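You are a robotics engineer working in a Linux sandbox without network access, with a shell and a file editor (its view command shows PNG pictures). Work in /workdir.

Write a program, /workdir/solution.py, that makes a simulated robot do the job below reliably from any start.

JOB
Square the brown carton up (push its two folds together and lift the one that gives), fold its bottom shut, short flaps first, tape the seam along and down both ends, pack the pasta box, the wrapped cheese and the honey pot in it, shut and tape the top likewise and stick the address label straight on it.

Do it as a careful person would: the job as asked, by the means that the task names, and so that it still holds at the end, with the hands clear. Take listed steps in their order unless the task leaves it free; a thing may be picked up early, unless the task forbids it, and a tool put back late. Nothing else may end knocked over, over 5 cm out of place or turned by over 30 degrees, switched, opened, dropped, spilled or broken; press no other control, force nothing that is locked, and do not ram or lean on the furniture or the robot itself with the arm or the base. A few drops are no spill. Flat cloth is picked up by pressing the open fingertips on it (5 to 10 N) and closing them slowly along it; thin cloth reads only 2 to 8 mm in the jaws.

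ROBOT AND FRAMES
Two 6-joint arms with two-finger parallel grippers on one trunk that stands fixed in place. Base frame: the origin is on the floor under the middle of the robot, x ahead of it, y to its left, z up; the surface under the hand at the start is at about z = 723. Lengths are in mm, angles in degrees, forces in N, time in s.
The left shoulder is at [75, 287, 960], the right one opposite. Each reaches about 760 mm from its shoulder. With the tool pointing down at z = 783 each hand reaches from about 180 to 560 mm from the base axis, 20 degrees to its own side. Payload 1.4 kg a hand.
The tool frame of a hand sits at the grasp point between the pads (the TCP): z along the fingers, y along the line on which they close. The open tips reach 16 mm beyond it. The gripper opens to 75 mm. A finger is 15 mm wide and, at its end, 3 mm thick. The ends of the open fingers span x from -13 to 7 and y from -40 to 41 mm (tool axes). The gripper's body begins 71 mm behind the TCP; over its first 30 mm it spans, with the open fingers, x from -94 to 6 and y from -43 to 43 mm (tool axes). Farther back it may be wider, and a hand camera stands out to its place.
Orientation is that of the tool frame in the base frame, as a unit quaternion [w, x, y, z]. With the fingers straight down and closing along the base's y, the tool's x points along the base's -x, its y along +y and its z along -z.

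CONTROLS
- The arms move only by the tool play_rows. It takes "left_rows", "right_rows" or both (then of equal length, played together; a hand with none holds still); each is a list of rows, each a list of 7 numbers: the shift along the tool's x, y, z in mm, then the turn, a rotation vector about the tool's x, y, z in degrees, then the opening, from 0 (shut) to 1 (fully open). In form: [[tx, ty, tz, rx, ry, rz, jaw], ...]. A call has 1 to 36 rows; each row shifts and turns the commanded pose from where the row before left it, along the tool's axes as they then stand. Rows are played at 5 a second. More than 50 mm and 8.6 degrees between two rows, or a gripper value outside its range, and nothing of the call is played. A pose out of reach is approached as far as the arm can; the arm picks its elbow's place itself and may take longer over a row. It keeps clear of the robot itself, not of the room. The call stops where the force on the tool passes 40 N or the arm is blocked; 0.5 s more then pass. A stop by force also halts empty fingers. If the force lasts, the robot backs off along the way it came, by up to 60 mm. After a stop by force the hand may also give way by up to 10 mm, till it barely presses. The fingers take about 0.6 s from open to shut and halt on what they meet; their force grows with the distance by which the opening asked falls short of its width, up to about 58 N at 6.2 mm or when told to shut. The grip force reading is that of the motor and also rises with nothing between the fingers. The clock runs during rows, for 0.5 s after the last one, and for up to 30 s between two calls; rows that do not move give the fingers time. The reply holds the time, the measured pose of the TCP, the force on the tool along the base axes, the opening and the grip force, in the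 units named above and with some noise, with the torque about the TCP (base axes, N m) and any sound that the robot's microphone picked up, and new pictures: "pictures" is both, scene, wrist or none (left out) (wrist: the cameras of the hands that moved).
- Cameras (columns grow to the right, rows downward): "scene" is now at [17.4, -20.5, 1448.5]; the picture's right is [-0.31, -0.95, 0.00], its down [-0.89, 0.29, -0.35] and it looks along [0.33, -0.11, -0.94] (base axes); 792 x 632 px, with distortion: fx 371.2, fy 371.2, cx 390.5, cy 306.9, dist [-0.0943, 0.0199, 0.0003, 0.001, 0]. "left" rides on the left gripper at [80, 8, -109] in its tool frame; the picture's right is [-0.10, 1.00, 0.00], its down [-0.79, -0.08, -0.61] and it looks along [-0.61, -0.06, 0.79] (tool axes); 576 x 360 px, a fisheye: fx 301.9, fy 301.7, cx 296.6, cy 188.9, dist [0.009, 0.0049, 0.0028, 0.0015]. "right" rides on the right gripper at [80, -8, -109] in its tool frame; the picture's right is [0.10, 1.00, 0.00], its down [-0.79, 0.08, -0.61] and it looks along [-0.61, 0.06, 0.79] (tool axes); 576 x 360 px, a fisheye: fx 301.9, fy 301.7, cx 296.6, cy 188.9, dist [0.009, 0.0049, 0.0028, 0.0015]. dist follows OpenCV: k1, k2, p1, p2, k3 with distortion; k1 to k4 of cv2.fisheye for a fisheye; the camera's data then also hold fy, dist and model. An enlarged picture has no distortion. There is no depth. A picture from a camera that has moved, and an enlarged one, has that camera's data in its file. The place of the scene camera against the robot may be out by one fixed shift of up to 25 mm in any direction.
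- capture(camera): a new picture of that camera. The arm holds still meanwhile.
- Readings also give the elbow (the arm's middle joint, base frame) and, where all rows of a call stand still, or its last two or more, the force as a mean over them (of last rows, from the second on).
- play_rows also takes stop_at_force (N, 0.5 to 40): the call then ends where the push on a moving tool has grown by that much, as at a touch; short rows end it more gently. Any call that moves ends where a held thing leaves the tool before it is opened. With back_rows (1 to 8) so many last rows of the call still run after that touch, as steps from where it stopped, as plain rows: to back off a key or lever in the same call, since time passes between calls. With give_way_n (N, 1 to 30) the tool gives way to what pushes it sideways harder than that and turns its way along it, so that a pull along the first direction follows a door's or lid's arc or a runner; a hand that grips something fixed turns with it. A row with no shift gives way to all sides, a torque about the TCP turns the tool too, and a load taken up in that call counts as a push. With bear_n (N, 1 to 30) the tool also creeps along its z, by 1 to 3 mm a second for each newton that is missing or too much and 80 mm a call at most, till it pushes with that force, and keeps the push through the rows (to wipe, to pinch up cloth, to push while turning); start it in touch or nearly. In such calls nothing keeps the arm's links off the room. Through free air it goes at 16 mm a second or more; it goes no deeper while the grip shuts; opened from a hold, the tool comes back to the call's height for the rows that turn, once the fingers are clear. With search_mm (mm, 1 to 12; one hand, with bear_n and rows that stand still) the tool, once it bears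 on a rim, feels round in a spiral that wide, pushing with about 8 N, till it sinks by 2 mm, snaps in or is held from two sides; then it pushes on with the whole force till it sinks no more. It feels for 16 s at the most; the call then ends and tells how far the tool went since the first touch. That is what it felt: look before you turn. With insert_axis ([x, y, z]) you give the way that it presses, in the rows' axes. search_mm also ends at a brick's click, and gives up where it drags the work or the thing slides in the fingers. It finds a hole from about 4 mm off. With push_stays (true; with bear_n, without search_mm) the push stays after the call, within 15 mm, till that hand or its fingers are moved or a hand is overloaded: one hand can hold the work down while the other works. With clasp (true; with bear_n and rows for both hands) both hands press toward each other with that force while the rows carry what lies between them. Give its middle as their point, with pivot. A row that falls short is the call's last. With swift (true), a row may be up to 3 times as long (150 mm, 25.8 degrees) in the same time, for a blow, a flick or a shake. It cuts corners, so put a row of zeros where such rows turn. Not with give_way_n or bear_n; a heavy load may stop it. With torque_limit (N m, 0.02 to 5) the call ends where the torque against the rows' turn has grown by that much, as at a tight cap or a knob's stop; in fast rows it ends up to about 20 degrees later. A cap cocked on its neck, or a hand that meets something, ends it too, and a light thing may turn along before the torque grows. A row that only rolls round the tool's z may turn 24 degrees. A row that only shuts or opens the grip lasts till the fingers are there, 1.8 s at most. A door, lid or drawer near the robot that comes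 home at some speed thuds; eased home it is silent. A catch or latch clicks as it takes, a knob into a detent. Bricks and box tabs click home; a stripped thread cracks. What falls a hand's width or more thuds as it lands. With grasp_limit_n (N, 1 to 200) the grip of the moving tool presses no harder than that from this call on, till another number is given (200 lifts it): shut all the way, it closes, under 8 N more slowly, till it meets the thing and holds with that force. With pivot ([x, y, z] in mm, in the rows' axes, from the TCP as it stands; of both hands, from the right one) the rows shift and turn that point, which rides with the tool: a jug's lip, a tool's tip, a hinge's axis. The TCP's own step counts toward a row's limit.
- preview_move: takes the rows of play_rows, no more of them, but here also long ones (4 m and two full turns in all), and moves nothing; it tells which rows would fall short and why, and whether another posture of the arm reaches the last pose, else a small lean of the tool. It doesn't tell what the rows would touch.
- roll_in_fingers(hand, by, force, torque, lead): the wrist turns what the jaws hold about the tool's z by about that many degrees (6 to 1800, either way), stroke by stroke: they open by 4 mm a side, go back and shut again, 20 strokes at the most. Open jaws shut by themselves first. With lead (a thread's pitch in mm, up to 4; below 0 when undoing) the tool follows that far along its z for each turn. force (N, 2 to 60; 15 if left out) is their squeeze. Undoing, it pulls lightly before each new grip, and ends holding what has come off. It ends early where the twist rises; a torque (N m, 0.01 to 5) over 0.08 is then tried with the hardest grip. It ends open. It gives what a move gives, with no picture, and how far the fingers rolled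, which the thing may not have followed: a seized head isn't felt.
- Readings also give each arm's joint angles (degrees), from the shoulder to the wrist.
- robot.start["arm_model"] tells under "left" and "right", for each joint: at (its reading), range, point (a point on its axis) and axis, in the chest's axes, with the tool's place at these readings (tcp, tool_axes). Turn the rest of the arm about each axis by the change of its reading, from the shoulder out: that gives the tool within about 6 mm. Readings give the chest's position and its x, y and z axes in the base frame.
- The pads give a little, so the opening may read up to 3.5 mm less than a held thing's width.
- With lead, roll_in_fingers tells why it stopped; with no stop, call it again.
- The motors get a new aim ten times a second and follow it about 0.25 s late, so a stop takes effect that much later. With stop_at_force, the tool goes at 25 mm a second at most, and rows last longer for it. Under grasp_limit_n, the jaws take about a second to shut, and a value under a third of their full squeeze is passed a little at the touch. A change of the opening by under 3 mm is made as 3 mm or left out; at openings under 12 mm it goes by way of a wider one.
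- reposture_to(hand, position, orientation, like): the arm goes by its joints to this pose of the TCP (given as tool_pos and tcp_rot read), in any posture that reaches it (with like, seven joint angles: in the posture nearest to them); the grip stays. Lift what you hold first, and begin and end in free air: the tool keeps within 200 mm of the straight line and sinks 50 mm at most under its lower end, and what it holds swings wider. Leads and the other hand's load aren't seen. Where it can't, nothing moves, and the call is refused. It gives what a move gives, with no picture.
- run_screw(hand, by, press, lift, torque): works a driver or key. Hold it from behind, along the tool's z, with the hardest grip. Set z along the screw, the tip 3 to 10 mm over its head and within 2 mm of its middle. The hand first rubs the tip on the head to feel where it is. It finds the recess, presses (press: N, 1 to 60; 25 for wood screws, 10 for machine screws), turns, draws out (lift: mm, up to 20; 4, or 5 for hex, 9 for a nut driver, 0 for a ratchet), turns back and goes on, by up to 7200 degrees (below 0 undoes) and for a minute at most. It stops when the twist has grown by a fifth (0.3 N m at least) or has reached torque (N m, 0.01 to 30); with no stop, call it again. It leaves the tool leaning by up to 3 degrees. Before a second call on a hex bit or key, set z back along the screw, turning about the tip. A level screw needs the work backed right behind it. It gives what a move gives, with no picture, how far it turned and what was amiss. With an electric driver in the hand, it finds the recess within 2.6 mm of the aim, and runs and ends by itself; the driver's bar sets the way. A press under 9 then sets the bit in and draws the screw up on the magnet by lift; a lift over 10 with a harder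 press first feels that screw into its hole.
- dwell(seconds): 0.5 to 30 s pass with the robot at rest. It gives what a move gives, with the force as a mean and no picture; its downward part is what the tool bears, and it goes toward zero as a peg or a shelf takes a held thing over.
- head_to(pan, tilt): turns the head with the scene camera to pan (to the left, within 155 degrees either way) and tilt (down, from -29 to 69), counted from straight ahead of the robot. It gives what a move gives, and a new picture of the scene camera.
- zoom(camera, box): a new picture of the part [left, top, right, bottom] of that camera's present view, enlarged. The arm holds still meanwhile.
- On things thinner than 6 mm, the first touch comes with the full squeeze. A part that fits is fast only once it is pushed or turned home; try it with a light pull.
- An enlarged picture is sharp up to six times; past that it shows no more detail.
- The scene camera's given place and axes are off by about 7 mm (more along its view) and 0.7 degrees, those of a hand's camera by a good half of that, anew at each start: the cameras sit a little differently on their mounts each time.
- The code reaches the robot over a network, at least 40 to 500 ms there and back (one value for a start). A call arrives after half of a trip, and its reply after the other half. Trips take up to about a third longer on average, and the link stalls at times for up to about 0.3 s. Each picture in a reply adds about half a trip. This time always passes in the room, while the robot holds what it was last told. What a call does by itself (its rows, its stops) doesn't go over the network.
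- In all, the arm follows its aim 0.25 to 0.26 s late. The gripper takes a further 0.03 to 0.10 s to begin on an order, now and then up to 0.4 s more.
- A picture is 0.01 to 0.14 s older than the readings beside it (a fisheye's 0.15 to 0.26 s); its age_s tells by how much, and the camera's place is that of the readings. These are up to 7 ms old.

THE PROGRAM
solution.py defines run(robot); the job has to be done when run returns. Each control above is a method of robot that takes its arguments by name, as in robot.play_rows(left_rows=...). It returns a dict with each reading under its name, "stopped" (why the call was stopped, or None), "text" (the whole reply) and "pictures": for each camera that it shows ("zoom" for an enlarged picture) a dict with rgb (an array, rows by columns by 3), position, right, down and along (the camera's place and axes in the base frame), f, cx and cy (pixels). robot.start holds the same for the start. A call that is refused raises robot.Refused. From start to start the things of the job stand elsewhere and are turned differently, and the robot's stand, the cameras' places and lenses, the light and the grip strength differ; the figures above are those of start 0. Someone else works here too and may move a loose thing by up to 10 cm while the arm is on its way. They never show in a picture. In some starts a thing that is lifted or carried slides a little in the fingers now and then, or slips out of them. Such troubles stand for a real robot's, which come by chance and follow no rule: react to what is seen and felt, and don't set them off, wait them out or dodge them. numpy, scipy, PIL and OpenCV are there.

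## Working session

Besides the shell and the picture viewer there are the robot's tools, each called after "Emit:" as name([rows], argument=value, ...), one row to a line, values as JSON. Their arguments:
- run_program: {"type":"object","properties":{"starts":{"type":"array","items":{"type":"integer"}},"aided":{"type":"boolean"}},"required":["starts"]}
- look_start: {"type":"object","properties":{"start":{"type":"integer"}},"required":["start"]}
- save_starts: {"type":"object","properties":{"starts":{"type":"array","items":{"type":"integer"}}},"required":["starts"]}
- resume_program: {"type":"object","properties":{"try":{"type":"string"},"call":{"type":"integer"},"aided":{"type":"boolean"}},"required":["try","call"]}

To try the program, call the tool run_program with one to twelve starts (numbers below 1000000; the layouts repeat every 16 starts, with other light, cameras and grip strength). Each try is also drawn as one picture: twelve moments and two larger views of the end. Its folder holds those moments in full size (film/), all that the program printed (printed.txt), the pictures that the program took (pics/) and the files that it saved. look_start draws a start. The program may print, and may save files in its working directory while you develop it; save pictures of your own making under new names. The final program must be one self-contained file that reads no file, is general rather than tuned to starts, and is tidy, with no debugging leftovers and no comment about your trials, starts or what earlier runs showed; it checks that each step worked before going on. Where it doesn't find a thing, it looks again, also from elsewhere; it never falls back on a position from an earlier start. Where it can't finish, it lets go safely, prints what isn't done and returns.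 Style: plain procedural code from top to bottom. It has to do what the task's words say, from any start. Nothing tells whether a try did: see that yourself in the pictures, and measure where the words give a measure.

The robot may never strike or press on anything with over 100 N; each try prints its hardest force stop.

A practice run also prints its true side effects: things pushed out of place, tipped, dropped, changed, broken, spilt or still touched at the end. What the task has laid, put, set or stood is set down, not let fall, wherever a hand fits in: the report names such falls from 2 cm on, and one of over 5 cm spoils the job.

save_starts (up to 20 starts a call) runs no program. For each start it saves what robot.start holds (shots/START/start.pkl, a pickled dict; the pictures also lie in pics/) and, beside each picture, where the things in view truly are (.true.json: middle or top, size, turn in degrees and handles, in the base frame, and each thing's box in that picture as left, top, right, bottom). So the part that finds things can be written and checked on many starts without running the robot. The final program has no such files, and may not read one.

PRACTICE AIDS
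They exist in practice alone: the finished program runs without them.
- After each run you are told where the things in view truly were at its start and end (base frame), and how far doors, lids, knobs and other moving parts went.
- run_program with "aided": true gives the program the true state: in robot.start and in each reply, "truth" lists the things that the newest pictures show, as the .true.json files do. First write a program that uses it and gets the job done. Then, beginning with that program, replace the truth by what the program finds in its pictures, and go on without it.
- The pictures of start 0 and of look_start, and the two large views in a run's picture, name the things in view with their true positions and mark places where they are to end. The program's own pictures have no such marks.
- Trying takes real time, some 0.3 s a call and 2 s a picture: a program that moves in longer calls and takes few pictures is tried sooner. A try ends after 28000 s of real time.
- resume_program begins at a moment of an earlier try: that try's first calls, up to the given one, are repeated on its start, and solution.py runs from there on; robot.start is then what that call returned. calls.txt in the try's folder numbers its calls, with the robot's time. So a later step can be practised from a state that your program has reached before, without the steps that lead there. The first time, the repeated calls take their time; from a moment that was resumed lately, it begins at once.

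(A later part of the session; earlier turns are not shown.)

Emit:
run_program(starts=[80,81,83,84,86,87,88,89,90,91,94,95])

```text
start 80: the program ran to its end; ended at 1124 s after 426 calls; force stops 0; side effects: honey pot was let fall 4 cm into its place; picture: runs/111_start80/film.png
truly, at the start (base frame, mm): brown carton middle [355.0, -35.0, 725.0], turned -90.0 degrees; pasta box middle [340.0, 210.0, 750.0], turned -87.0 degrees; brown carton inside top [310.0, -35.0, 806.0], turned -90.0 degrees; wrapped cheese middle [230.0, 200.0, 740.0], turned -147.0 degrees; honey pot middle [317.0, -559.0, 751.0], turned -86.0 degrees; address label middle [480.0, 200.0, 795.0], turned -90.0 degrees; brown carton back wall middle [355.0, -195.0, 734.0], turned to 178.0 degrees (shut 90.0, open 0.0); brown carton back bottom flap middle [264.0, -195.0, 734.0], turned to 0.0 degrees (shut 90.0, open 0.0); brown carton back top flap middle [446.0, -195.0, 734.0], turned to 0.0 degrees (shut 90.0, open 0.0); brown carton front bottom flap middle [264.0, -35.0, 725.0], turned to 0.0 degrees (shut 90.0, open 0.0); brown carton front top flap middle [446.0, -35.0, 725.0], turned to 0.0 degrees (shut 90.0, open 0.0); brown carton left wall middle [355.0, 5.0, 731.0], turned to 2.0 degrees (shut 90.0, open 0.0); brown carton left bottom flap middle [268.0, 5.0, 731.0], turned to 0.0 degrees (shut 90.0, open 0.0); brown carton left top flap middle [442.0, 5.0, 731.0], turned to 0.0 degrees (shut 90.0, open 0.0); red tape gun middle [358.0, -420.0, 749.0], turned 0.0 degrees; label feeder middle [506.0, 200.0, 757.0], turned -90.0 degrees
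truly, at the end (base frame, mm): brown carton middle [385.0, 59.0, 775.0], turned 9.0 degrees; pasta box middle [432.0, -71.0, 759.0], turned 9.0 degrees; brown carton inside top [397.0, -22.0, 731.0], turned 9.0 degrees; wrapped cheese middle [390.0, -3.0, 750.0], turned -172.0 degrees; honey pot middle [371.0, -555.0, 746.0], turned -77.0 degrees; address label middle [480.0, 200.0, 795.0], turned -90.0 degrees; red tape gun middle [360.0, -420.0, 749.0], turned 0.0 degrees; carton leaflet middle [649.0, -425.0, 853.0], turned -90.0 degrees; brown carton back top flap middle [419.0, -120.0, 862.0], turned to -26.8 degrees (shut 90.0, open 0.0); label feeder middle [506.0, 200.0, 757.0], turned -90.0 degrees
truly, parts that move: brown carton back wall turns from 90 (shut) to 0 (open) degrees: 178 at the start, 45 to 178 on the way, 92.3 at the end; brown carton back bottom flap turns from 90 (shut) to 0 (open) degrees: 0 at the start, -4.8 to 90.6 on the way, 90.3 at the end; brown carton back top flap turns from 90 (shut) to 0 (open) degrees: 0 at the start, -49.1 to 6.4 on the way, -26.8 at the end; brown carton front bottom flap turns from 90 (shut) to 0 (open) degrees: 0 at the start, 0 to 90.6 on the way, 90.3 at the end; brown carton front top flap turns from 90 (shut) to 0 (open) degrees: 0 at the start, -53.2 to 1.5 on the way, -28.2 at the end; brown carton left wall turns from 90 (shut) to 0 (open) degrees: 2 at the start, 2 to 135 on the way, 87.7 at the end; brown carton left bottom flap turns from 90 (shut) to 0 (open) degrees: 0 at the start, 0 to 164.2 on the way, 90 at the end; brown carton left top flap turns from 90 (shut) to 0 (open) degrees: 0 at the start, 0 to 0.5 on the way, 0.4 at the end
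Trouble while packing it: the left hand has lost its hold.
Trouble while packing it: the right hand has lost its hold.
Trouble while packing it: the honey pot is not to be seen.
Trouble while packing it: the honey pot is not to be seen.
Trouble while packing it: the honey pot is not to be seen.
Not done: packing it, folding its top shut, taping its top, sticking the label on.

start 81: the program ran to its end; ended at 1516 s after 504 calls; force stops 0; side effects: none; picture: runs/111_start81/film.png
truly, at the start (base frame, mm): brown carton middle [347.0, -33.0, 725.0], turned -71.0 degrees; pasta box middle [466.0, 378.0, 750.0], turned -25.0 degrees; brown carton inside top [305.0, -48.0, 806.0], turned -71.0 degrees; wrapped cheese middle [313.0, 285.0, 740.0], turned -74.0 degrees; honey pot middle [277.0, -519.0, 751.0], turned 102.0 degrees; address label middle [634.0, 184.0, 795.0], turned -87.0 degrees; brown carton back bottom flap middle [314.0, -214.0, 734.0], turned to 0.0 degrees (shut 90.0, open 0.0); brown carton back wall middle [400.0, -184.0, 734.0], turned to 178.0 degrees (shut 90.0, open 0.0); brown carton front bottom flap middle [261.0, -63.0, 725.0], turned to 0.0 degrees (shut 90.0, open 0.0); brown carton left bottom flap middle [251.0, -24.0, 731.0], turned to 0.0 degrees (shut 90.0, open 0.0); brown carton left wall middle [334.0, 5.0, 731.0], turned to 2.0 degrees (shut 90.0, open 0.0); brown carton back top flap middle [486.0, -154.0, 734.0], turned to 0.0 degrees (shut 90.0, open 0.0); brown carton front top flap middle [433.0, -3.0, 725.0], turned to 0.0 degrees (shut 90.0, open 0.0); brown carton left top flap middle [416.0, 34.0, 731.0], turned to 0.0 degrees (shut 90.0, open 0.0); red tape gun middle [406.0, -376.0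, 749.0], turned 0.0 degrees
truly, at the end (base frame, mm): brown carton middle [485.0, 76.0, 775.0], turned 15.0 degrees; wrapped cheese middle [500.0, 18.0, 750.0], turned 15.0 degrees; address label middle [493.0, 36.0, 828.0], turned -78.0 degrees; red tape gun middle [407.0, -374.0, 749.0], turned -1.0 degrees
truly, parts that move: brown carton back bottom flap turns from 90 (shut) to 0 (open) degrees: 0 at the start, -6 to 90.6 on the way, 90 at the end; brown carton back wall turns from 90 (shut) to 0 (open) degrees: 178 at the start, 45 to 178 on the way, 88.4 at the end; brown carton front bottom flap turns from 90 (shut) to 0 (open) degrees: 0 at the start, 0 to 90.6 on the way, 90 at the end; brown carton left bottom flap turns from 90 (shut) to 0 (open) degrees: 0 at the start, 0 to 165.7 on the way, 89.7 at the end; brown carton left wall turns from 90 (shut) to 0 (open) degrees: 2 at the start, 2 to 135 on the way, 91.6 at the end; brown carton back top flap turns from 90 (shut) to 0 (open) degrees: 0 at the start, -49.3 to 90.3 on the way, 90.1 at the end; brown carton front top flap turns from 90 (shut) to 0 (open) degrees: 0 at the start, -50.1 to 90.5 on the way, 90.3 at the end; brown carton left top flap turns from 90 (shut) to 0 (open) degrees: 0 at the start, -5.3 to 160.2 on the way, 97.7 at the end
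The carton is packed, taped and labelled.

start 83: the program ran to its end; ended at 1348 s after 518 calls; force stops 0; side effects: none; picture: runs/111_start83/film.png
truly, at the start (base frame, mm): pasta box middle [572.0, 415.0, 750.0], turned 106.0 degrees; brown carton inside top [463.0, 145.0, 806.0], turned -100.0 degrees; wrapped cheese middle [368.0, 443.0, 740.0], turned 52.0 degrees; honey pot middle [415.0, -390.0, 751.0], turned -172.0 degrees; address label middle [760.0, 305.0, 795.0], turned -84.0 degrees; brown carton back bottom flap middle [388.0, -4.0, 734.0], turned to 0.0 degrees (shut 90.0, open 0.0); brown carton left bottom flap middle [428.0, 192.0, 731.0], turned to 0.0 degrees (shut 90.0, open 0.0); brown carton back wall middle [478.0, -21.0, 734.0], turned to 178.0 degrees (shut 90.0, open 0.0); brown carton front bottom flap middle [417.0, 153.0, 725.0], turned to 0.0 degrees (shut 90.0, open 0.0); brown carton left wall middle [514.0, 176.0, 731.0], turned to 2.0 degrees (shut 90.0, open 0.0); brown carton back top flap middle [568.0, -37.0, 734.0], turned to 0.0 degrees (shut 90.0, open 0.0); red tape gun middle [524.0, -251.0, 749.0], turned -4.0 degrees; brown carton left top flap middle [600.0, 161.0, 731.0], turned to 0.0 degrees (shut 90.0, open 0.0); brown carton front top flap middle [596.0, 120.0, 725.0], turned to 0.0 degrees (shut 90.0, open 0.0)
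truly, at the end (base frame, mm): brown carton middle [505.0, 129.0, 775.0], turned 11.0 degrees; wrapped cheese middle [518.0, 68.0, 750.0], turned 11.0 degrees; address label middle [517.0, 90.0, 828.0], turned -79.0 degrees; red tape gun middle [525.0, -252.0, 749.0], turned -5.0 degrees
truly, parts that move: brown carton back bottom flap turns from 90 (shut) to 0 (open) degrees: 0 at the start, -4.2 to 90.7 on the way, 90 at the end; brown carton left bottom flap turns from 90 (shut) to 0 (open) degrees: 0 at the start, 0 to 163.9 on the way, 89.7 at the end; brown carton back wall turns from 90 (shut) to 0 (open) degrees: 178 at the start, 45 to 178 on the way, 92.4 at the end; brown carton front bottom flap turns from 90 (shut) to 0 (open) degrees: 0 at the start, 0 to 90.7 on the way, 90 at the end; brown carton left wall turns from 90 (shut) to 0 (open) degrees: 2 at the start, 2 to 135 on the way, 87.6 at the end; brown carton back top flap turns from 90 (shut) to 0 (open) degrees: 0 at the start, -50.8 to 90.3 on the way, 90.2 at the end; brown carton left top flap turns from 90 (shut) to 0 (open) degrees: 0 at the start, -4.3 to 162.9 on the way, 99.4 at the end; brown carton front top flap turns from 90 (shut) to 0 (open) degrees: 0 at the start, -47.7 to 90.5 on the way, 90.3 at the end
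The carton is packed, taped and labelled.

start 84: the program ran to its end; ended at 1393 s after 522 calls; force stops 0; side effects: none; picture: runs/111_start84/film.png
truly, at the start (base frame, mm): brown carton middle [381.0, -36.0, 725.0], turned -99.0 degrees; pasta box middle [370.0, 260.0, 750.0], turned -82.0 degrees; brown carton inside top [337.0, -29.0, 806.0], turned -99.0 degrees; wrapped cheese middle [320.0, 405.0, 740.0], turned -13.0 degrees; honey pot middle [408.0, -543.0, 751.0], turned -33.0 degrees; address label middle [562.0, 274.0, 795.0], turned -70.0 degrees; brown carton back bottom flap middle [267.0, -180.0, 734.0], turned to 0.0 degrees (shut 90.0, open 0.0); brown carton front bottom flap middle [291.0, -22.0, 725.0], turned to 0.0 degrees (shut 90.0, open 0.0); brown carton left bottom flap middle [301.0, 17.0, 731.0], turned to 0.0 degrees (shut 90.0, open 0.0); brown carton back wall middle [357.0, -194.0, 734.0], turned to 178.0 degrees (shut 90.0, open 0.0); brown carton left wall middle [387.0, 4.0, 731.0], turned to 2.0 degrees (shut 90.0, open 0.0); label feeder middle [586.0, 283.0, 757.0], turned -70.0 degrees; brown carton left top flap middle [474.0, -9.0, 731.0], turned to 0.0 degrees (shut 90.0, open 0.0); brown carton back top flap middle [447.0, -208.0, 734.0], turned to 0.0 degrees (shut 90.0, open 0.0); brown carton front top flap middle [471.0, -50.0, 725.0], turned to 0.0 degrees (shut 90.0, open 0.0); red tape gun middle [398.0, -394.0, 749.0], turned 9.0 degrees
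truly, at the end (base frame, mm): brown carton middle [484.0, 75.0, 775.0], turned 14.0 degrees; wrapped cheese middle [497.0, 15.0, 750.0], turned 14.0 degrees; address label middle [498.0, 38.0, 828.0], turned -76.0 degrees; red tape gun middle [399.0, -395.0, 749.0], turned 8.0 degrees; label feeder middle [586.0, 283.0, 757.0], turned -70.0 degrees
truly, parts that move: brown carton back bottom flap turns from 90 (shut) to 0 (open) degrees: 0 at the start, -4.5 to 90.8 on the way, 90 at the end; brown carton front bottom flap turns from 90 (shut) to 0 (open) degrees: 0 at the start, 0 to 90.9 on the way, 90 at the end; brown carton left bottom flap turns from 90 (shut) to 0 (open) degrees: 0 at the start, -1 to 160.9 on the way, 89.7 at the end; brown carton back wall turns from 90 (shut) to 0 (open) degrees: 178 at the start, 45 to 178 on the way, 90.2 at the end; brown carton left wall turns from 90 (shut) to 0 (open) degrees: 2 at the start, 2 to 135 on the way, 89.8 at the end; brown carton left top flap turns from 90 (shut) to 0 (open) degrees: 0 at the start, -1.5 to 159.9 on the way, 97.5 at the end; brown carton back top flap turns from 90 (shut) to 0 (open) degrees: 0 at the start, -50.5 to 90.3 on the way, 90.2 at the end; brown carton front top flap turns from 90 (shut) to 0 (open) degrees: 0 at the start, -45.8 to 90.6 on the way, 90.3 at the end
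The carton is packed, taped and labelled.

start 86: the program ran to its end; ended at 1319 s after 495 calls; force stops 0; side effects: none; picture: runs/111_start86/film.png
truly, at the start (base frame, mm): brown carton middle [367.0, 33.0, 725.0], turned -83.0 degrees; pasta box middle [402.0, 379.0, 750.0], turned 109.0 degrees; brown carton inside top [323.0, 27.0, 806.0], turned -83.0 degrees; wrapped cheese middle [277.0, 313.0, 740.0], turned -92.0 degrees; honey pot middle [313.0, -483.0, 751.0], turned 83.0 degrees; address label middle [539.0, 347.0, 795.0], turned -113.0 degrees; red tape gun middle [418.0, -326.0, 749.0], turned -1.0 degrees; brown carton right bottom flap middle [304.0, -176.0, 728.0], turned to -0.0 degrees (shut 90.0, open 0.0); brown carton right wall middle [391.0, -166.0, 728.0], turned to 2.0 degrees (shut 90.0, open 0.0); brown carton back bottom flap middle [295.0, -137.0, 734.0], turned to 0.0 degrees (shut 90.0, open 0.0); brown carton back wall middle [386.0, -126.0, 734.0], turned to 178.0 degrees (shut 90.0, open 0.0); brown carton back top flap middle [477.0, -115.0, 734.0], turned to 0.0 degrees (shut 90.0, open 0.0); label feeder middle [563.0, 337.0, 757.0], turned -113.0 degrees
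truly, at the end (base frame, mm): brown carton middle [492.0, 129.0, 775.0], turned 14.0 degrees; wrapped cheese middle [508.0, 70.0, 750.0], turned -166.0 degrees; address label middle [508.0, 96.0, 828.0], turned -75.0 degrees; red tape gun middle [425.0, -329.0, 749.0], turned -1.0 degrees; label feeder middle [563.0, 337.0, 757.0], turned -113.0 degrees
truly, parts that move: brown carton right bottom flap turns from 90 (shut) to 0 (open) degrees: -0 at the start, -0 to 161.8 on the way, 89.7 at the end; brown carton right wall turns from 90 (shut) to 0 (open) degrees: 2 at the start, 2 to 93.1 on the way, 87.6 at the end; brown carton back bottom flap turns from 90 (shut) to 0 (open) degrees: 0 at the start, -4.4 to 90.5 on the way, 90 at the end; brown carton back wall turns from 90 (shut) to 0 (open) degrees: 178 at the start, 45 to 178 on the way, 92.4 at the end; brown carton back top flap turns from 90 (shut) to 0 (open) degrees: 0 at the start, -48 to 90.3 on the way, 90.1 at the end; brown carton left bottom flap turns from 90 (shut) to 0 (open) degrees: 0 at the start, 0 to 160 on the way, 89.7 at the end; brown carton left wall turns from 90 (shut) to 0 (open) degrees: 2 at the start, 2 to 135 on the way, 87.6 at the end; brown carton front bottom flap turns from 90 (shut) to 0 (open) degrees: 0 at the start, 0 to 90.5 on the way, 90 at the end
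The carton is packed, taped and labelled.

start 87: the program ran to its end; ended at 1287 s after 504 calls; force stops 0; side effects: none; picture: runs/111_start87/film.png
truly, at the start (base frame, mm): brown carton middle [317.0, 16.0, 725.0], turned -84.0 degrees; pasta box middle [403.0, 271.0, 750.0], turned 16.0 degrees; brown carton inside top [273.0, 11.0, 806.0], turned -84.0 degrees; wrapped cheese middle [271.0, 323.0, 740.0], turned -164.0 degrees; honey pot middle [339.0, -452.0, 751.0], turned 59.0 degrees; address label middle [564.0, 333.0, 795.0], turned -112.0 degrees; brown carton front bottom flap middle [226.0, 6.0, 725.0], turned to 0.0 degrees (shut 90.0, open 0.0); brown carton back bottom flap middle [243.0, -153.0, 734.0], turned to 0.0 degrees (shut 90.0, open 0.0); brown carton left bottom flap middle [226.0, 47.0, 731.0], turned to 0.0 degrees (shut 90.0, open 0.0); brown carton back wall middle [334.0, -143.0, 734.0], turned to 178.0 degrees (shut 90.0, open 0.0); brown carton left wall middle [313.0, 56.0, 731.0], turned to 2.0 degrees (shut 90.0, open 0.0); brown carton front top flap middle [408.0, 26.0, 725.0], turned to 0.0 degrees (shut 90.0, open 0.0); brown carton back top flap middle [425.0, -133.0, 734.0], turned to 0.0 degrees (shut 90.0, open 0.0); brown carton left top flap middle [400.0, 65.0, 731.0], turned to 0.0 degrees (shut 90.0, open 0.0); red tape gun middle [409.0, -320.0, 749.0], turned 0.0 degrees; label feeder middle [588.0, 324.0, 757.0], turned -112.0 degrees
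truly, at the end (base frame, mm): brown carton middle [495.0, 131.0, 775.0], turned 17.0 degrees; wrapped cheese middle [509.0, 72.0, 750.0], turned -163.0 degrees; address label middle [511.0, 90.0, 828.0], turned -74.0 degrees; red tape gun middle [414.0, -324.0, 749.0], turned 0.0 degrees; label feeder middle [588.0, 324.0, 757.0], turned -112.0 degrees
truly, parts that move: brown carton front bottom flap turns from 90 (shut) to 0 (open) degrees: 0 at the start, 0 to 90.7 on the way, 90 at the end; brown carton back bottom flap turns from 90 (shut) to 0 (open) degrees: 0 at the start, -5.5 to 90.7 on the way, 90 at the end; brown carton left bottom flap turns from 90 (shut) to 0 (open) degrees: 0 at the start, 0 to 160.3 on the way, 89.7 at the end; brown carton back wall turns from 90 (shut) to 0 (open) degrees: 178 at the start, 45 to 178 on the way, 92.1 at the end; brown carton left wall turns from 90 (shut) to 0 (open) degrees: 2 at the start, 2 to 135 on the way, 87.9 at the end; brown carton front top flap turns from 90 (shut) to 0 (open) degrees: 0 at the start, -49.2 to 90.5 on the way, 90.3 at the end; brown carton back top flap turns from 90 (shut) to 0 (open) degrees: 0 at the start, -49.8 to 90.3 on the way, 90.2 at the end; brown carton left top flap turns from 90 (shut) to 0 (open) degrees: 0 at the start, 0 to 161.4 on the way, 98.5 at the end
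The carton is packed, taped and labelled.

start 88: the program ran to its end; ended at 1278 s after 508 calls; force stops 0; side effects: none; picture: runs/111_start88/film.png
truly, at the start (base frame, mm): pasta box middle [392.0, 477.0, 750.0], turned -6.0 degrees; brown carton inside top [460.0, 115.0, 806.0], turned -90.0 degrees; wrapped cheese middle [414.0, 325.0, 740.0], turned -175.0 degrees; honey pot middle [376.0, -453.0, 751.0], turned 50.0 degrees; address label middle [630.0, 350.0, 795.0], turned -90.0 degrees; brown carton back bottom flap middle [414.0, -45.0, 734.0], turned to 0.0 degrees (shut 90.0, open 0.0); brown carton left bottom flap middle [418.0, 155.0, 731.0], turned to 0.0 degrees (shut 90.0, open 0.0); brown carton front bottom flap middle [414.0, 115.0, 725.0], turned to 0.0 degrees (shut 90.0, open 0.0); brown carton left wall middle [505.0, 155.0, 731.0], turned to 2.0 degrees (shut 90.0, open 0.0); brown carton back wall middle [505.0, -45.0, 734.0], turned to 178.0 degrees (shut 90.0, open 0.0); brown carton left top flap middle [592.0, 155.0, 731.0], turned to 0.0 degrees (shut 90.0, open 0.0); brown carton back top flap middle [596.0, -45.0, 734.0], turned to 0.0 degrees (shut 90.0, open 0.0); brown carton front top flap middle [596.0, 115.0, 725.0], turned to 0.0 degrees (shut 90.0, open 0.0); red tape gun middle [508.0, -270.0, 749.0], turned 0.0 degrees; label feeder middle [656.0, 350.0, 757.0], turned -90.0 degrees
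truly, at the end (base frame, mm): brown carton middle [479.0, 129.0, 775.0], turned 14.0 degrees; wrapped cheese middle [493.0, 70.0, 750.0], turned -166.0 degrees; address label middle [491.0, 89.0, 828.0], turned -75.0 degrees; red tape gun middle [510.0, -267.0, 749.0], turned 0.0 degrees
truly, parts that move: brown carton back bottom flap turns from 90 (shut) to 0 (open) degrees: 0 at the start, -5.1 to 90.7 on the way, 90 at the end; brown carton left bottom flap turns from 90 (shut) to 0 (open) degrees: 0 at the start, 0 to 164.2 on the way, 89.7 at the end; brown carton front bottom flap turns from 90 (shut) to 0 (open) degrees: 0 at the start, 0 to 90.8 on the way, 90 at the end; brown carton left wall turns from 90 (shut) to 0 (open) degrees: 2 at the start, 2 to 135 on the way, 88.8 at the end; brown carton back wall turns from 90 (shut) to 0 (open) degrees: 178 at the start, 45 to 178 on the way, 91.2 at the end; brown carton left top flap turns from 90 (shut) to 0 (open) degrees: 0 at the start, -3.7 to 161.2 on the way, 98.3 at the end; brown carton back top flap turns from 90 (shut) to 0 (open) degrees: 0 at the start, -50.7 to 90.3 on the way, 90.2 at the end; brown carton front top flap turns from 90 (shut) to 0 (open) degrees: 0 at the start, -54.6 to 90.6 on the way, 90.3 at the end
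The carton is packed, taped and labelled.

start 89: the program ran to its end; ended at 1372 s after 522 calls; force stops 0; side effects: none; picture: runs/111_start89/film.png
truly, at the start (base frame, mm): brown carton middle [466.0, 163.0, 725.0], turned -81.0 degrees; pasta box middle [534.0, 461.0, 750.0], turned 21.0 degrees; brown carton inside top [422.0, 156.0, 806.0], turned -81.0 degrees; wrapped cheese middle [392.0, 469.0, 740.0], turned 20.0 degrees; honey pot middle [387.0, -392.0, 751.0], turned -165.0 degrees; address label middle [647.0, 389.0, 795.0], turned -94.0 degrees; brown carton back bottom flap middle [401.0, -10.0, 734.0], turned to 0.0 degrees (shut 90.0, open 0.0); brown carton left bottom flap middle [373.0, 188.0, 731.0], turned to 0.0 degrees (shut 90.0, open 0.0); brown carton left wall middle [459.0, 202.0, 731.0], turned to 2.0 degrees (shut 90.0, open 0.0); brown carton front bottom flap middle [376.0, 148.0, 725.0], turned to 0.0 degrees (shut 90.0, open 0.0); brown carton back wall middle [492.0, 5.0, 734.0], turned to 178.0 degrees (shut 90.0, open 0.0); brown carton left top flap middle [546.0, 217.0, 731.0], turned to 0.0 degrees (shut 90.0, open 0.0); brown carton front top flap middle [556.0, 178.0, 725.0], turned to 0.0 degrees (shut 90.0, open 0.0); brown carton back top flap middle [582.0, 20.0, 734.0], turned to 0.0 degrees (shut 90.0, open 0.0); label feeder middle [673.0, 388.0, 757.0], turned -94.0 degrees; red tape gun middle [528.0, -228.0, 749.0], turned 1.0 degrees
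truly, at the end (base frame, mm): brown carton middle [494.0, 135.0, 775.0], turned 16.0 degrees; wrapped cheese middle [507.0, 75.0, 750.0], turned 16.0 degrees; address label middle [505.0, 96.0, 828.0], turned -74.0 degrees
truly, parts that move: brown carton back bottom flap turns from 90 (shut) to 0 (open) degrees: 0 at the start, -5 to 91 on the way, 90 at the end; brown carton left bottom flap turns from 90 (shut) to 0 (open) degrees: 0 at the start, 0 to 163.5 on the way, 89.7 at the end; brown carton left wall turns from 90 (shut) to 0 (open) degrees: 2 at the start, 2 to 135 on the way, 90 at the end; brown carton front bottom flap turns from 90 (shut) to 0 (open) degrees: 0 at the start, 0 to 91.1 on the way, 90 at the end; brown carton back wall turns from 90 (shut) to 0 (open) degrees: 178 at the start, 45 to 178 on the way, 90 at the end; brown carton left top flap turns from 90 (shut) to 0 (open) degrees: 0 at the start, -1.5 to 163.8 on the way, 100 at the end; brown carton front top flap turns from 90 (shut) to 0 (open) degrees: 0 at the start, -50 to 90.9 on the way, 90.3 at the end; brown carton back top flap turns from 90 (shut) to 0 (open) degrees: 0 at the start, -51.6 to 90.3 on the way, 90.1 at the end
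The carton is packed, taped and labelled.

start 90: the program ran to its end; ended at 1244 s after 517 calls; force stops 0; side effects: none; picture: runs/111_start90/film.png
truly, at the start (base frame, mm): pasta box middle [517.0, 396.0, 750.0], turned 133.0 degrees; brown carton inside top [407.0, 114.0, 806.0], turned -91.0 degrees; wrapped cheese middle [321.0, 364.0, 740.0], turned 144.0 degrees; honey pot middle [398.0, -456.0, 751.0], turned 46.0 degrees; address label middle [665.0, 279.0, 795.0], turned -112.0 degrees; brown carton back bottom flap middle [356.0, -45.0, 734.0], turned to 0.0 degrees (shut 90.0, open 0.0); brown carton left bottom flap middle [365.0, 155.0, 731.0], turned to 0.0 degrees (shut 90.0, open 0.0); brown carton front bottom flap middle [360.0, 115.0, 725.0], turned to 0.0 degrees (shut 90.0, open 0.0); brown carton back wall middle [448.0, -47.0, 734.0], turned to 178.0 degrees (shut 90.0, open 0.0); brown carton left wall middle [452.0, 153.0, 731.0], turned to 2.0 degrees (shut 90.0, open 0.0); brown carton left top flap middle [540.0, 150.0, 731.0], turned to 0.0 degrees (shut 90.0, open 0.0); brown carton back top flap middle [539.0, -50.0, 734.0], turned to 0.0 degrees (shut 90.0, open 0.0); brown carton front top flap middle [543.0, 110.0, 725.0], turned to 0.0 degrees (shut 90.0, open 0.0); red tape gun middle [443.0, -330.0, 749.0], turned 4.0 degrees; label feeder middle [689.0, 269.0, 757.0], turned -112.0 degrees
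truly, at the end (base frame, mm): brown carton middle [380.0, 109.0, 775.0], turned 14.0 degrees; pasta box middle [437.0, -17.0, 759.0], turned -166.0 degrees; brown carton inside top [400.0, 30.0, 731.0], turned 14.0 degrees; wrapped cheese middle [396.0, 51.0, 750.0], turned -166.0 degrees; honey pot middle [477.0, 70.0, 762.0], turned 60.0 degrees; address label middle [665.0, 279.0, 795.0], turned -112.0 degrees; red tape gun middle [445.0, -330.0, 749.0], turned 4.0 degrees
truly, parts that move: brown carton back bottom flap turns from 90 (shut) to 0 (open) degrees: 0 at the start, -5.2 to 90.8 on the way, 90 at the end; brown carton left bottom flap turns from 90 (shut) to 0 (open) degrees: 0 at the start, 0 to 160.6 on the way, 89.7 at the end; brown carton front bottom flap turns from 90 (shut) to 0 (open) degrees: 0 at the start, 0 to 90.8 on the way, 90 at the end; brown carton back wall turns from 90 (shut) to 0 (open) degrees: 178 at the start, 45 to 178 on the way, 91.2 at the end; brown carton left wall turns from 90 (shut) to 0 (open) degrees: 2 at the start, 2 to 135 on the way, 88.8 at the end; brown carton left top flap turns from 90 (shut) to 0 (open) degrees: 0 at the start, -1.5 to 162.3 on the way, 99.1 at the end; brown carton back top flap turns from 90 (shut) to 0 (open) degrees: 0 at the start, -50.8 to 90.3 on the way, 52.4 at the end; brown carton front top flap turns from 90 (shut) to 0 (open) degrees: 0 at the start, -53.2 to 90.7 on the way, 53.2 at the end
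Trouble while taping its top: the tape gun has slid too far in the fingers.
Trouble while taping its top: the tape gun has slid too far in the fingers.
Trouble while taping its top: the tape gun has slid too far in the fingers.
Trouble while taping its top: the tape gun has slid too far in the fingers.
Trouble while taping its top: the tape gun has slid too far in the fingers.
Not done: taping its top, sticking the label on.

start 91: the program ran to its end; ended at 1482 s after 543 calls; force stops 0; side effects: none; picture: runs/111_start91/film.png
truly, at the start (base frame, mm): brown carton middle [423.0, 155.0, 725.0], turned -75.0 degrees; pasta box middle [379.0, 426.0, 750.0], turned 135.0 degrees; brown carton inside top [379.0, 144.0, 806.0], turned -75.0 degrees; wrapped cheese middle [403.0, 553.0, 740.0], turned 29.0 degrees; honey pot middle [355.0, -373.0, 751.0], turned -99.0 degrees; address label middle [521.0, 421.0, 795.0], turned -115.0 degrees; red tape gun middle [400.0, -229.0, 749.0], turned 3.0 degrees; brown carton right bottom flap middle [390.0, -61.0, 728.0], turned to -0.0 degrees (shut 90.0, open 0.0); brown carton back bottom flap middle [376.0, -23.0, 734.0], turned to 0.0 degrees (shut 90.0, open 0.0); brown carton right wall middle [474.0, -38.0, 728.0], turned to 2.0 degrees (shut 90.0, open 0.0); brown carton back wall middle [464.0, 1.0, 734.0], turned to 178.0 degrees (shut 90.0, open 0.0)
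truly, at the end (base frame, mm): brown carton middle [487.0, 140.0, 775.0], turned 15.0 degrees; wrapped cheese middle [500.0, 80.0, 750.0], turned 16.0 degrees; address label middle [497.0, 102.0, 828.0], turned -73.0 degrees; label feeder middle [545.0, 410.0, 757.0], turned -115.0 degrees; red tape gun middle [405.0, -228.0, 749.0], turned 3.0 degrees
truly, parts that move: brown carton right bottom flap turns from 90 (shut) to 0 (open) degrees: -0 at the start, -0.2 to 162.7 on the way, 89.7 at the end; brown carton back bottom flap turns from 90 (shut) to 0 (open) degrees: 0 at the start, -6.6 to 90.8 on the way, 90 at the end; brown carton right wall turns from 90 (shut) to 0 (open) degrees: 2 at the start, 2 to 135 on the way, 88.7 at the end; brown carton back wall turns from 90 (shut) to 0 (open) degrees: 178 at the start, 45 to 178 on the way, 91.3 at the end; brown carton left wall turns from 90 (shut) to 0 (open) degrees: 2 at the start, 2 to 135 on the way, 88.7 at the end; brown carton left bottom flap turns from 90 (shut) to 0 (open) degrees: 0 at the start, -1 to 161.7 on the way, 89.7 at the end; brown carton front bottom flap turns from 90 (shut) to 0 (open) degrees: 0 at the start, 0 to 90.7 on the way, 90 at the end; brown carton left top flap turns from 90 (shut) to 0 (open) degrees: 0 at the start, -3.3 to 163 on the way, 99.5 at the end
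The carton is packed, taped and labelled.

start 94: the program ran to its end; ended at 1453 s after 526 calls; force stops 0; side effects: none; picture: runs/111_start94/film.png
truly, at the start (base frame, mm): brown carton middle [405.0, 65.0, 725.0], turned -90.0 degrees; pasta box middle [424.0, 338.0, 750.0], turned 160.0 degrees; brown carton inside top [360.0, 65.0, 806.0], turned -90.0 degrees; wrapped cheese middle [283.0, 407.0, 740.0], turned 38.0 degrees; honey pot middle [325.0, -448.0, 751.0], turned -25.0 degrees; address label middle [530.0, 300.0, 795.0], turned -90.0 degrees; brown carton back bottom flap middle [314.0, -95.0, 734.0], turned to 0.0 degrees (shut 90.0, open 0.0); brown carton front bottom flap middle [314.0, 65.0, 725.0], turned to 0.0 degrees (shut 90.0, open 0.0); brown carton back wall middle [405.0, -95.0, 734.0], turned to 178.0 degrees (shut 90.0, open 0.0); brown carton left bottom flap middle [318.0, 105.0, 731.0], turned to 0.0 degrees (shut 90.0, open 0.0); brown carton left wall middle [405.0, 105.0, 731.0], turned to 2.0 degrees (shut 90.0, open 0.0); brown carton back top flap middle [496.0, -95.0, 734.0], turned to 0.0 degrees (shut 90.0, open 0.0); brown carton front top flap middle [496.0, 65.0, 725.0], turned to 0.0 degrees (shut 90.0, open 0.0); brown carton left top flap middle [492.0, 105.0, 731.0], turned to 0.0 degrees (shut 90.0, open 0.0); label feeder middle [556.0, 300.0, 757.0], turned -90.0 degrees; red tape gun middle [408.0, -320.0, 749.0], turned 0.0 degrees
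truly, at the end (base frame, mm): brown carton middle [503.0, 134.0, 775.0], turned 16.0 degrees; wrapped cheese middle [518.0, 73.0, 750.0], turned 16.0 degrees; address label middle [515.0, 97.0, 828.0], turned -74.0 degrees; red tape gun middle [412.0, -321.0, 749.0], turned -1.0 degrees; label feeder middle [556.0, 300.0, 757.0], turned -90.0 degrees
truly, parts that move: brown carton back bottom flap turns from 90 (shut) to 0 (open) degrees: 0 at the start, -5.6 to 90.7 on the way, 90 at the end; brown carton front bottom flap turns from 90 (shut) to 0 (open) degrees: 0 at the start, 0 to 90.9 on the way, 90 at the end; brown carton back wall turns from 90 (shut) to 0 (open) degrees: 178 at the start, 45 to 178 on the way, 90.8 at the end; brown carton left bottom flap turns from 90 (shut) to 0 (open) degrees: 0 at the start, 0 to 162.2 on the way, 89.7 at the end; brown carton left wall turns from 90 (shut) to 0 (open) degrees: 2 at the start, 2 to 135 on the way, 89.2 at the end; brown carton back top flap turns from 90 (shut) to 0 (open) degrees: 0 at the start, -48.9 to 90.3 on the way, 90.1 at the end; brown carton front top flap turns from 90 (shut) to 0 (open) degrees: 0 at the start, -52.2 to 90.7 on the way, 90.3 at the end; brown carton left top flap turns from 90 (shut) to 0 (open) degrees: 0 at the start, -4.6 to 160.6 on the way, 97.9 at the end
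The carton is packed, taped and labelled.

start 95: the program ran to its end; ended at 786 s after 274 calls; force stops 0; side effects: none; picture: runs/111_start95/film.png
truly, at the start (base frame, mm): brown carton middle [434.0, 109.0, 725.0], turned -98.0 degrees; pasta box middle [294.0, 333.0, 750.0], turned 56.0 degrees; brown carton inside top [389.0, 115.0, 806.0], turned -98.0 degrees; wrapped cheese middle [317.0, 467.0, 740.0], turned -90.0 degrees; honey pot middle [435.0, -445.0, 751.0], turned 113.0 degrees; address label middle [511.0, 359.0, 795.0], turned -82.0 degrees; brown carton back bottom flap middle [322.0, -37.0, 734.0], turned to 0.0 degrees (shut 90.0, open 0.0); brown carton left bottom flap middle [352.0, 160.0, 731.0], turned to 0.0 degrees (shut 90.0, open 0.0); label feeder middle [537.0, 363.0, 757.0], turned -82.0 degrees; brown carton left wall middle [439.0, 149.0, 731.0], turned to 2.0 degrees (shut 90.0, open 0.0); brown carton front bottom flap middle [343.0, 121.0, 725.0], turned to 0.0 degrees (shut 90.0, open 0.0); brown carton back wall middle [412.0, -49.0, 734.0], turned to 178.0 degrees (shut 90.0, open 0.0); brown carton left top flap middle [526.0, 137.0, 731.0], turned to 0.0 degrees (shut 90.0, open 0.0); brown carton back top flap middle [503.0, -62.0, 734.0], turned to 0.0 degrees (shut 90.0, open 0.0); brown carton front top flap middle [524.0, 97.0, 725.0], turned to 0.0 degrees (shut 90.0, open 0.0); red tape gun middle [429.0, -296.0, 749.0], turned -1.0 degrees
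truly, at the end (base frame, mm): brown carton middle [454.0, 91.0, 847.0], turned 109.0 degrees; pasta box middle [294.0, 333.0, 750.0], turned 56.0 degrees; brown carton inside top [523.0, 28.0, 849.0], turned 109.0 degrees; wrapped cheese middle [317.0, 467.0, 740.0], turned -90.0 degrees; honey pot middle [435.0, -445.0, 751.0], turned 113.0 degrees; address label middle [511.0, 359.0, 795.0], turned -82.0 degrees; red tape gun middle [431.0, -294.0, 749.0], turned -1.0 degrees; label feeder middle [537.0, 363.0, 757.0], turned -82.0 degrees
truly, parts that move: brown carton back bottom flap turns from 90 (shut) to 0 (open) degrees: 0 at the start, -5.8 to 90.6 on the way, 90.5 at the end; brown carton left bottom flap turns from 90 (shut) to 0 (open) degrees: 0 at the start, 0 to 161.7 on the way, 96.7 at the end; brown carton left wall turns from 90 (shut) to 0 (open) degrees: 2 at the start, 2 to 135 on the way, 91.4 at the end; brown carton front bottom flap turns from 90 (shut) to 0 (open) degrees: 0 at the start, 0 to 90.7 on the way, 90.6 at the end; brown carton back wall turns from 90 (shut) to 0 (open) degrees: 178 at the start, 45 to 178 on the way, 88.6 at the end; brown carton left top flap turns from 90 (shut) to 0 (open) degrees: 0 at the start, 0 to 1.2 on the way, 1.2 at the end; brown carton back top flap turns from 90 (shut) to 0 (open) degrees: 0 at the start, 0 to 6.1 on the way, 1.1 at the end; brown carton front top flap turns from 90 (shut) to 0 (open) degrees: 0 at the start, -4 to 1.7 on the way, 0.7 at the end
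Trouble while turning it over: the carton's flap is out of reach.
Trouble while turning it over: the carton's flap is out of reach.
Trouble while turning it over: the carton's flap is out of reach.
Trouble while turning it over: the carton's flap is out of reach.
Trouble while turning it over: the carton's flap is out of reach.
Not done: turning it over, packing it, folding its top shut, taping its top, sticking the label on.
```

```bash
cd /workdir && ls && ls src dev && wc -l src/*.py && ls runs | tail -20
```

```text
dev
pics
runs
shots
solution.py
src
src_101
src_102
src_109
start0
summ.py
dev:
b.py
cal.pkl
cl.py
ed.py
fitk.py
fold.py
gunlib.py
hubs.pkl
k1.py
kin.py
lib.py
lint.py
m.py
mat.pkl
mk.py
mock.py
n1.py
n10.py
n11.py
n12.py
n13.py
n14.py
n15.py
n16.py
n17.py
n18.py
n19.py
n2.py
n20.py
n21.py
n22.py
n3.py
n30.py
n31.py
n32.py
n33.py
n4.py
n40.py
n41.py
n42.py
n43.py
n44.py
n45.py
n46.py
n47.py
n48.py
n49.py
n5.py
n50.py
n51.py
n52.py
n53.py
n54.py
n55.py
n56.py
n57.py
n58.py
n6.py
n60.py
n61.py
n62.py
n7.py
n70.py
n71.py
n8.py
n9.py
new.py
off.py
pk.py
prof.pkl
s1.py
s10.py
s11.py
s12.py
s13.py
s14.py
s15.py
s16.py
s17.py
s18.py
s19.py
s2.py
s20.py
s21.py
s22.py
s23.py
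s24.py
s25.py
s26.py
s3.py
s4.py
s5.py
s6.py
s7.py
s8.py
s9.py
scenes.pkl
su.py
sum.py
t1.py
t10.py
t11.py
t12.py
t13.py
t14.py
t15.py
t16.py
t17.py
t18.py
t19.py
t2.py
t20.py
t21.py
t22.py
t23.py
t24.py
t25.py
t26.py
t27.py
t28.py
t28b.py
t29.py
t3.py
t30.py
t31.py
t32.py
t33.py
t34.py
t35.py
t36.py
t37.py
t38.py
t39.py
t4.py
t40.py
t41.py
t42.py
t43.py
t44.py
t45.py
t5.py
t6.py
t7.py
t8.py
t9.py
v1.py
v2.py
v3.py
v4.py
vis.py
walls.pkl
x1.py
x2.py
x3.py
x4.py
x5.py
x6.py
x7.py
x8.py
x9.py
z_dev.py

src:
a_geometry.py
b_motion.py
c_seeing.py
d_calibrate.py
e_carton.py
f_look.py
g_square.py
h_turn.py
i_flaps.py
j_tape.py
k_flip.py
l_pack.py
m_top.py
n_label.py
y_run.py
   187 src/a_geometry.py
   346 src/b_motion.py
   302 src/c_seeing.py
   146 src/d_calibrate.py
   147 src/e_carton.py
   145 src/f_look.py
   231 src/g_square.py
   156 src/h_turn.py
    99 src/i_flaps.py
   302 src/j_tape.py
    70 src/k_flip.py
   200 src/l_pack.py
    39 src/m_top.py
   107 src/n_label.py
    74 src/y_run.py
  2551 total
109_start72
109_start73
109_start74
109_start75
109_start76
109_start77
110_start56
110_start67
111_start80
111_start81
111_start83
111_start84
111_start86
111_start87
111_start88
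111_start89
111_start90
111_start91
111_start94
111_start95
```

```bash
cd /workdir && for s in 80 90 95; do echo == $s; ls runs/111_start$s; cat runs/111_start$s/printed.txt | cut -c1-300; ls runs/111_start$s/pics | wc -l; done
```

```text
== 80
calls.txt
film
film.png
pics
printed.txt
solution.py
Trouble while packing it: the left hand has lost its hold.
Trouble while packing it: the right hand has lost its hold.
Trouble while packing it: the honey pot is not to be seen.
Trouble while packing it: the honey pot is not to be seen.
Trouble while packing it: the honey pot is not to be seen.
Not done: packing it, folding its top shut, taping its top, sticking the label on.
286
== 90
calls.txt
film
film.png
pics
printed.txt
solution.py
Trouble while taping its top: the tape gun has slid too far in the fingers.
Trouble while taping its top: the tape gun has slid too far in the fingers.
Trouble while taping its top: the tape gun has slid too far in the fingers.
Trouble while taping its top: the tape gun has slid too far in the fingers.
Trouble while taping its top: the tape gun has slid too far in the fingers.
Not done: taping its top, sticking the label on.
258
== 95
calls.txt
film
film.png
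pics
printed.txt
solution.py
Trouble while turning it over: the carton's flap is out of reach.
Trouble while turning it over: the carton's flap is out of reach.
Trouble while turning it over: the carton's flap is out of reach.
Trouble while turning it over: the carton's flap is out of reach.
Trouble while turning it over: the carton's flap is out of reach.
Not done: turning it over, packing it, folding its top shut, taping its top, sticking the label on.
164
```

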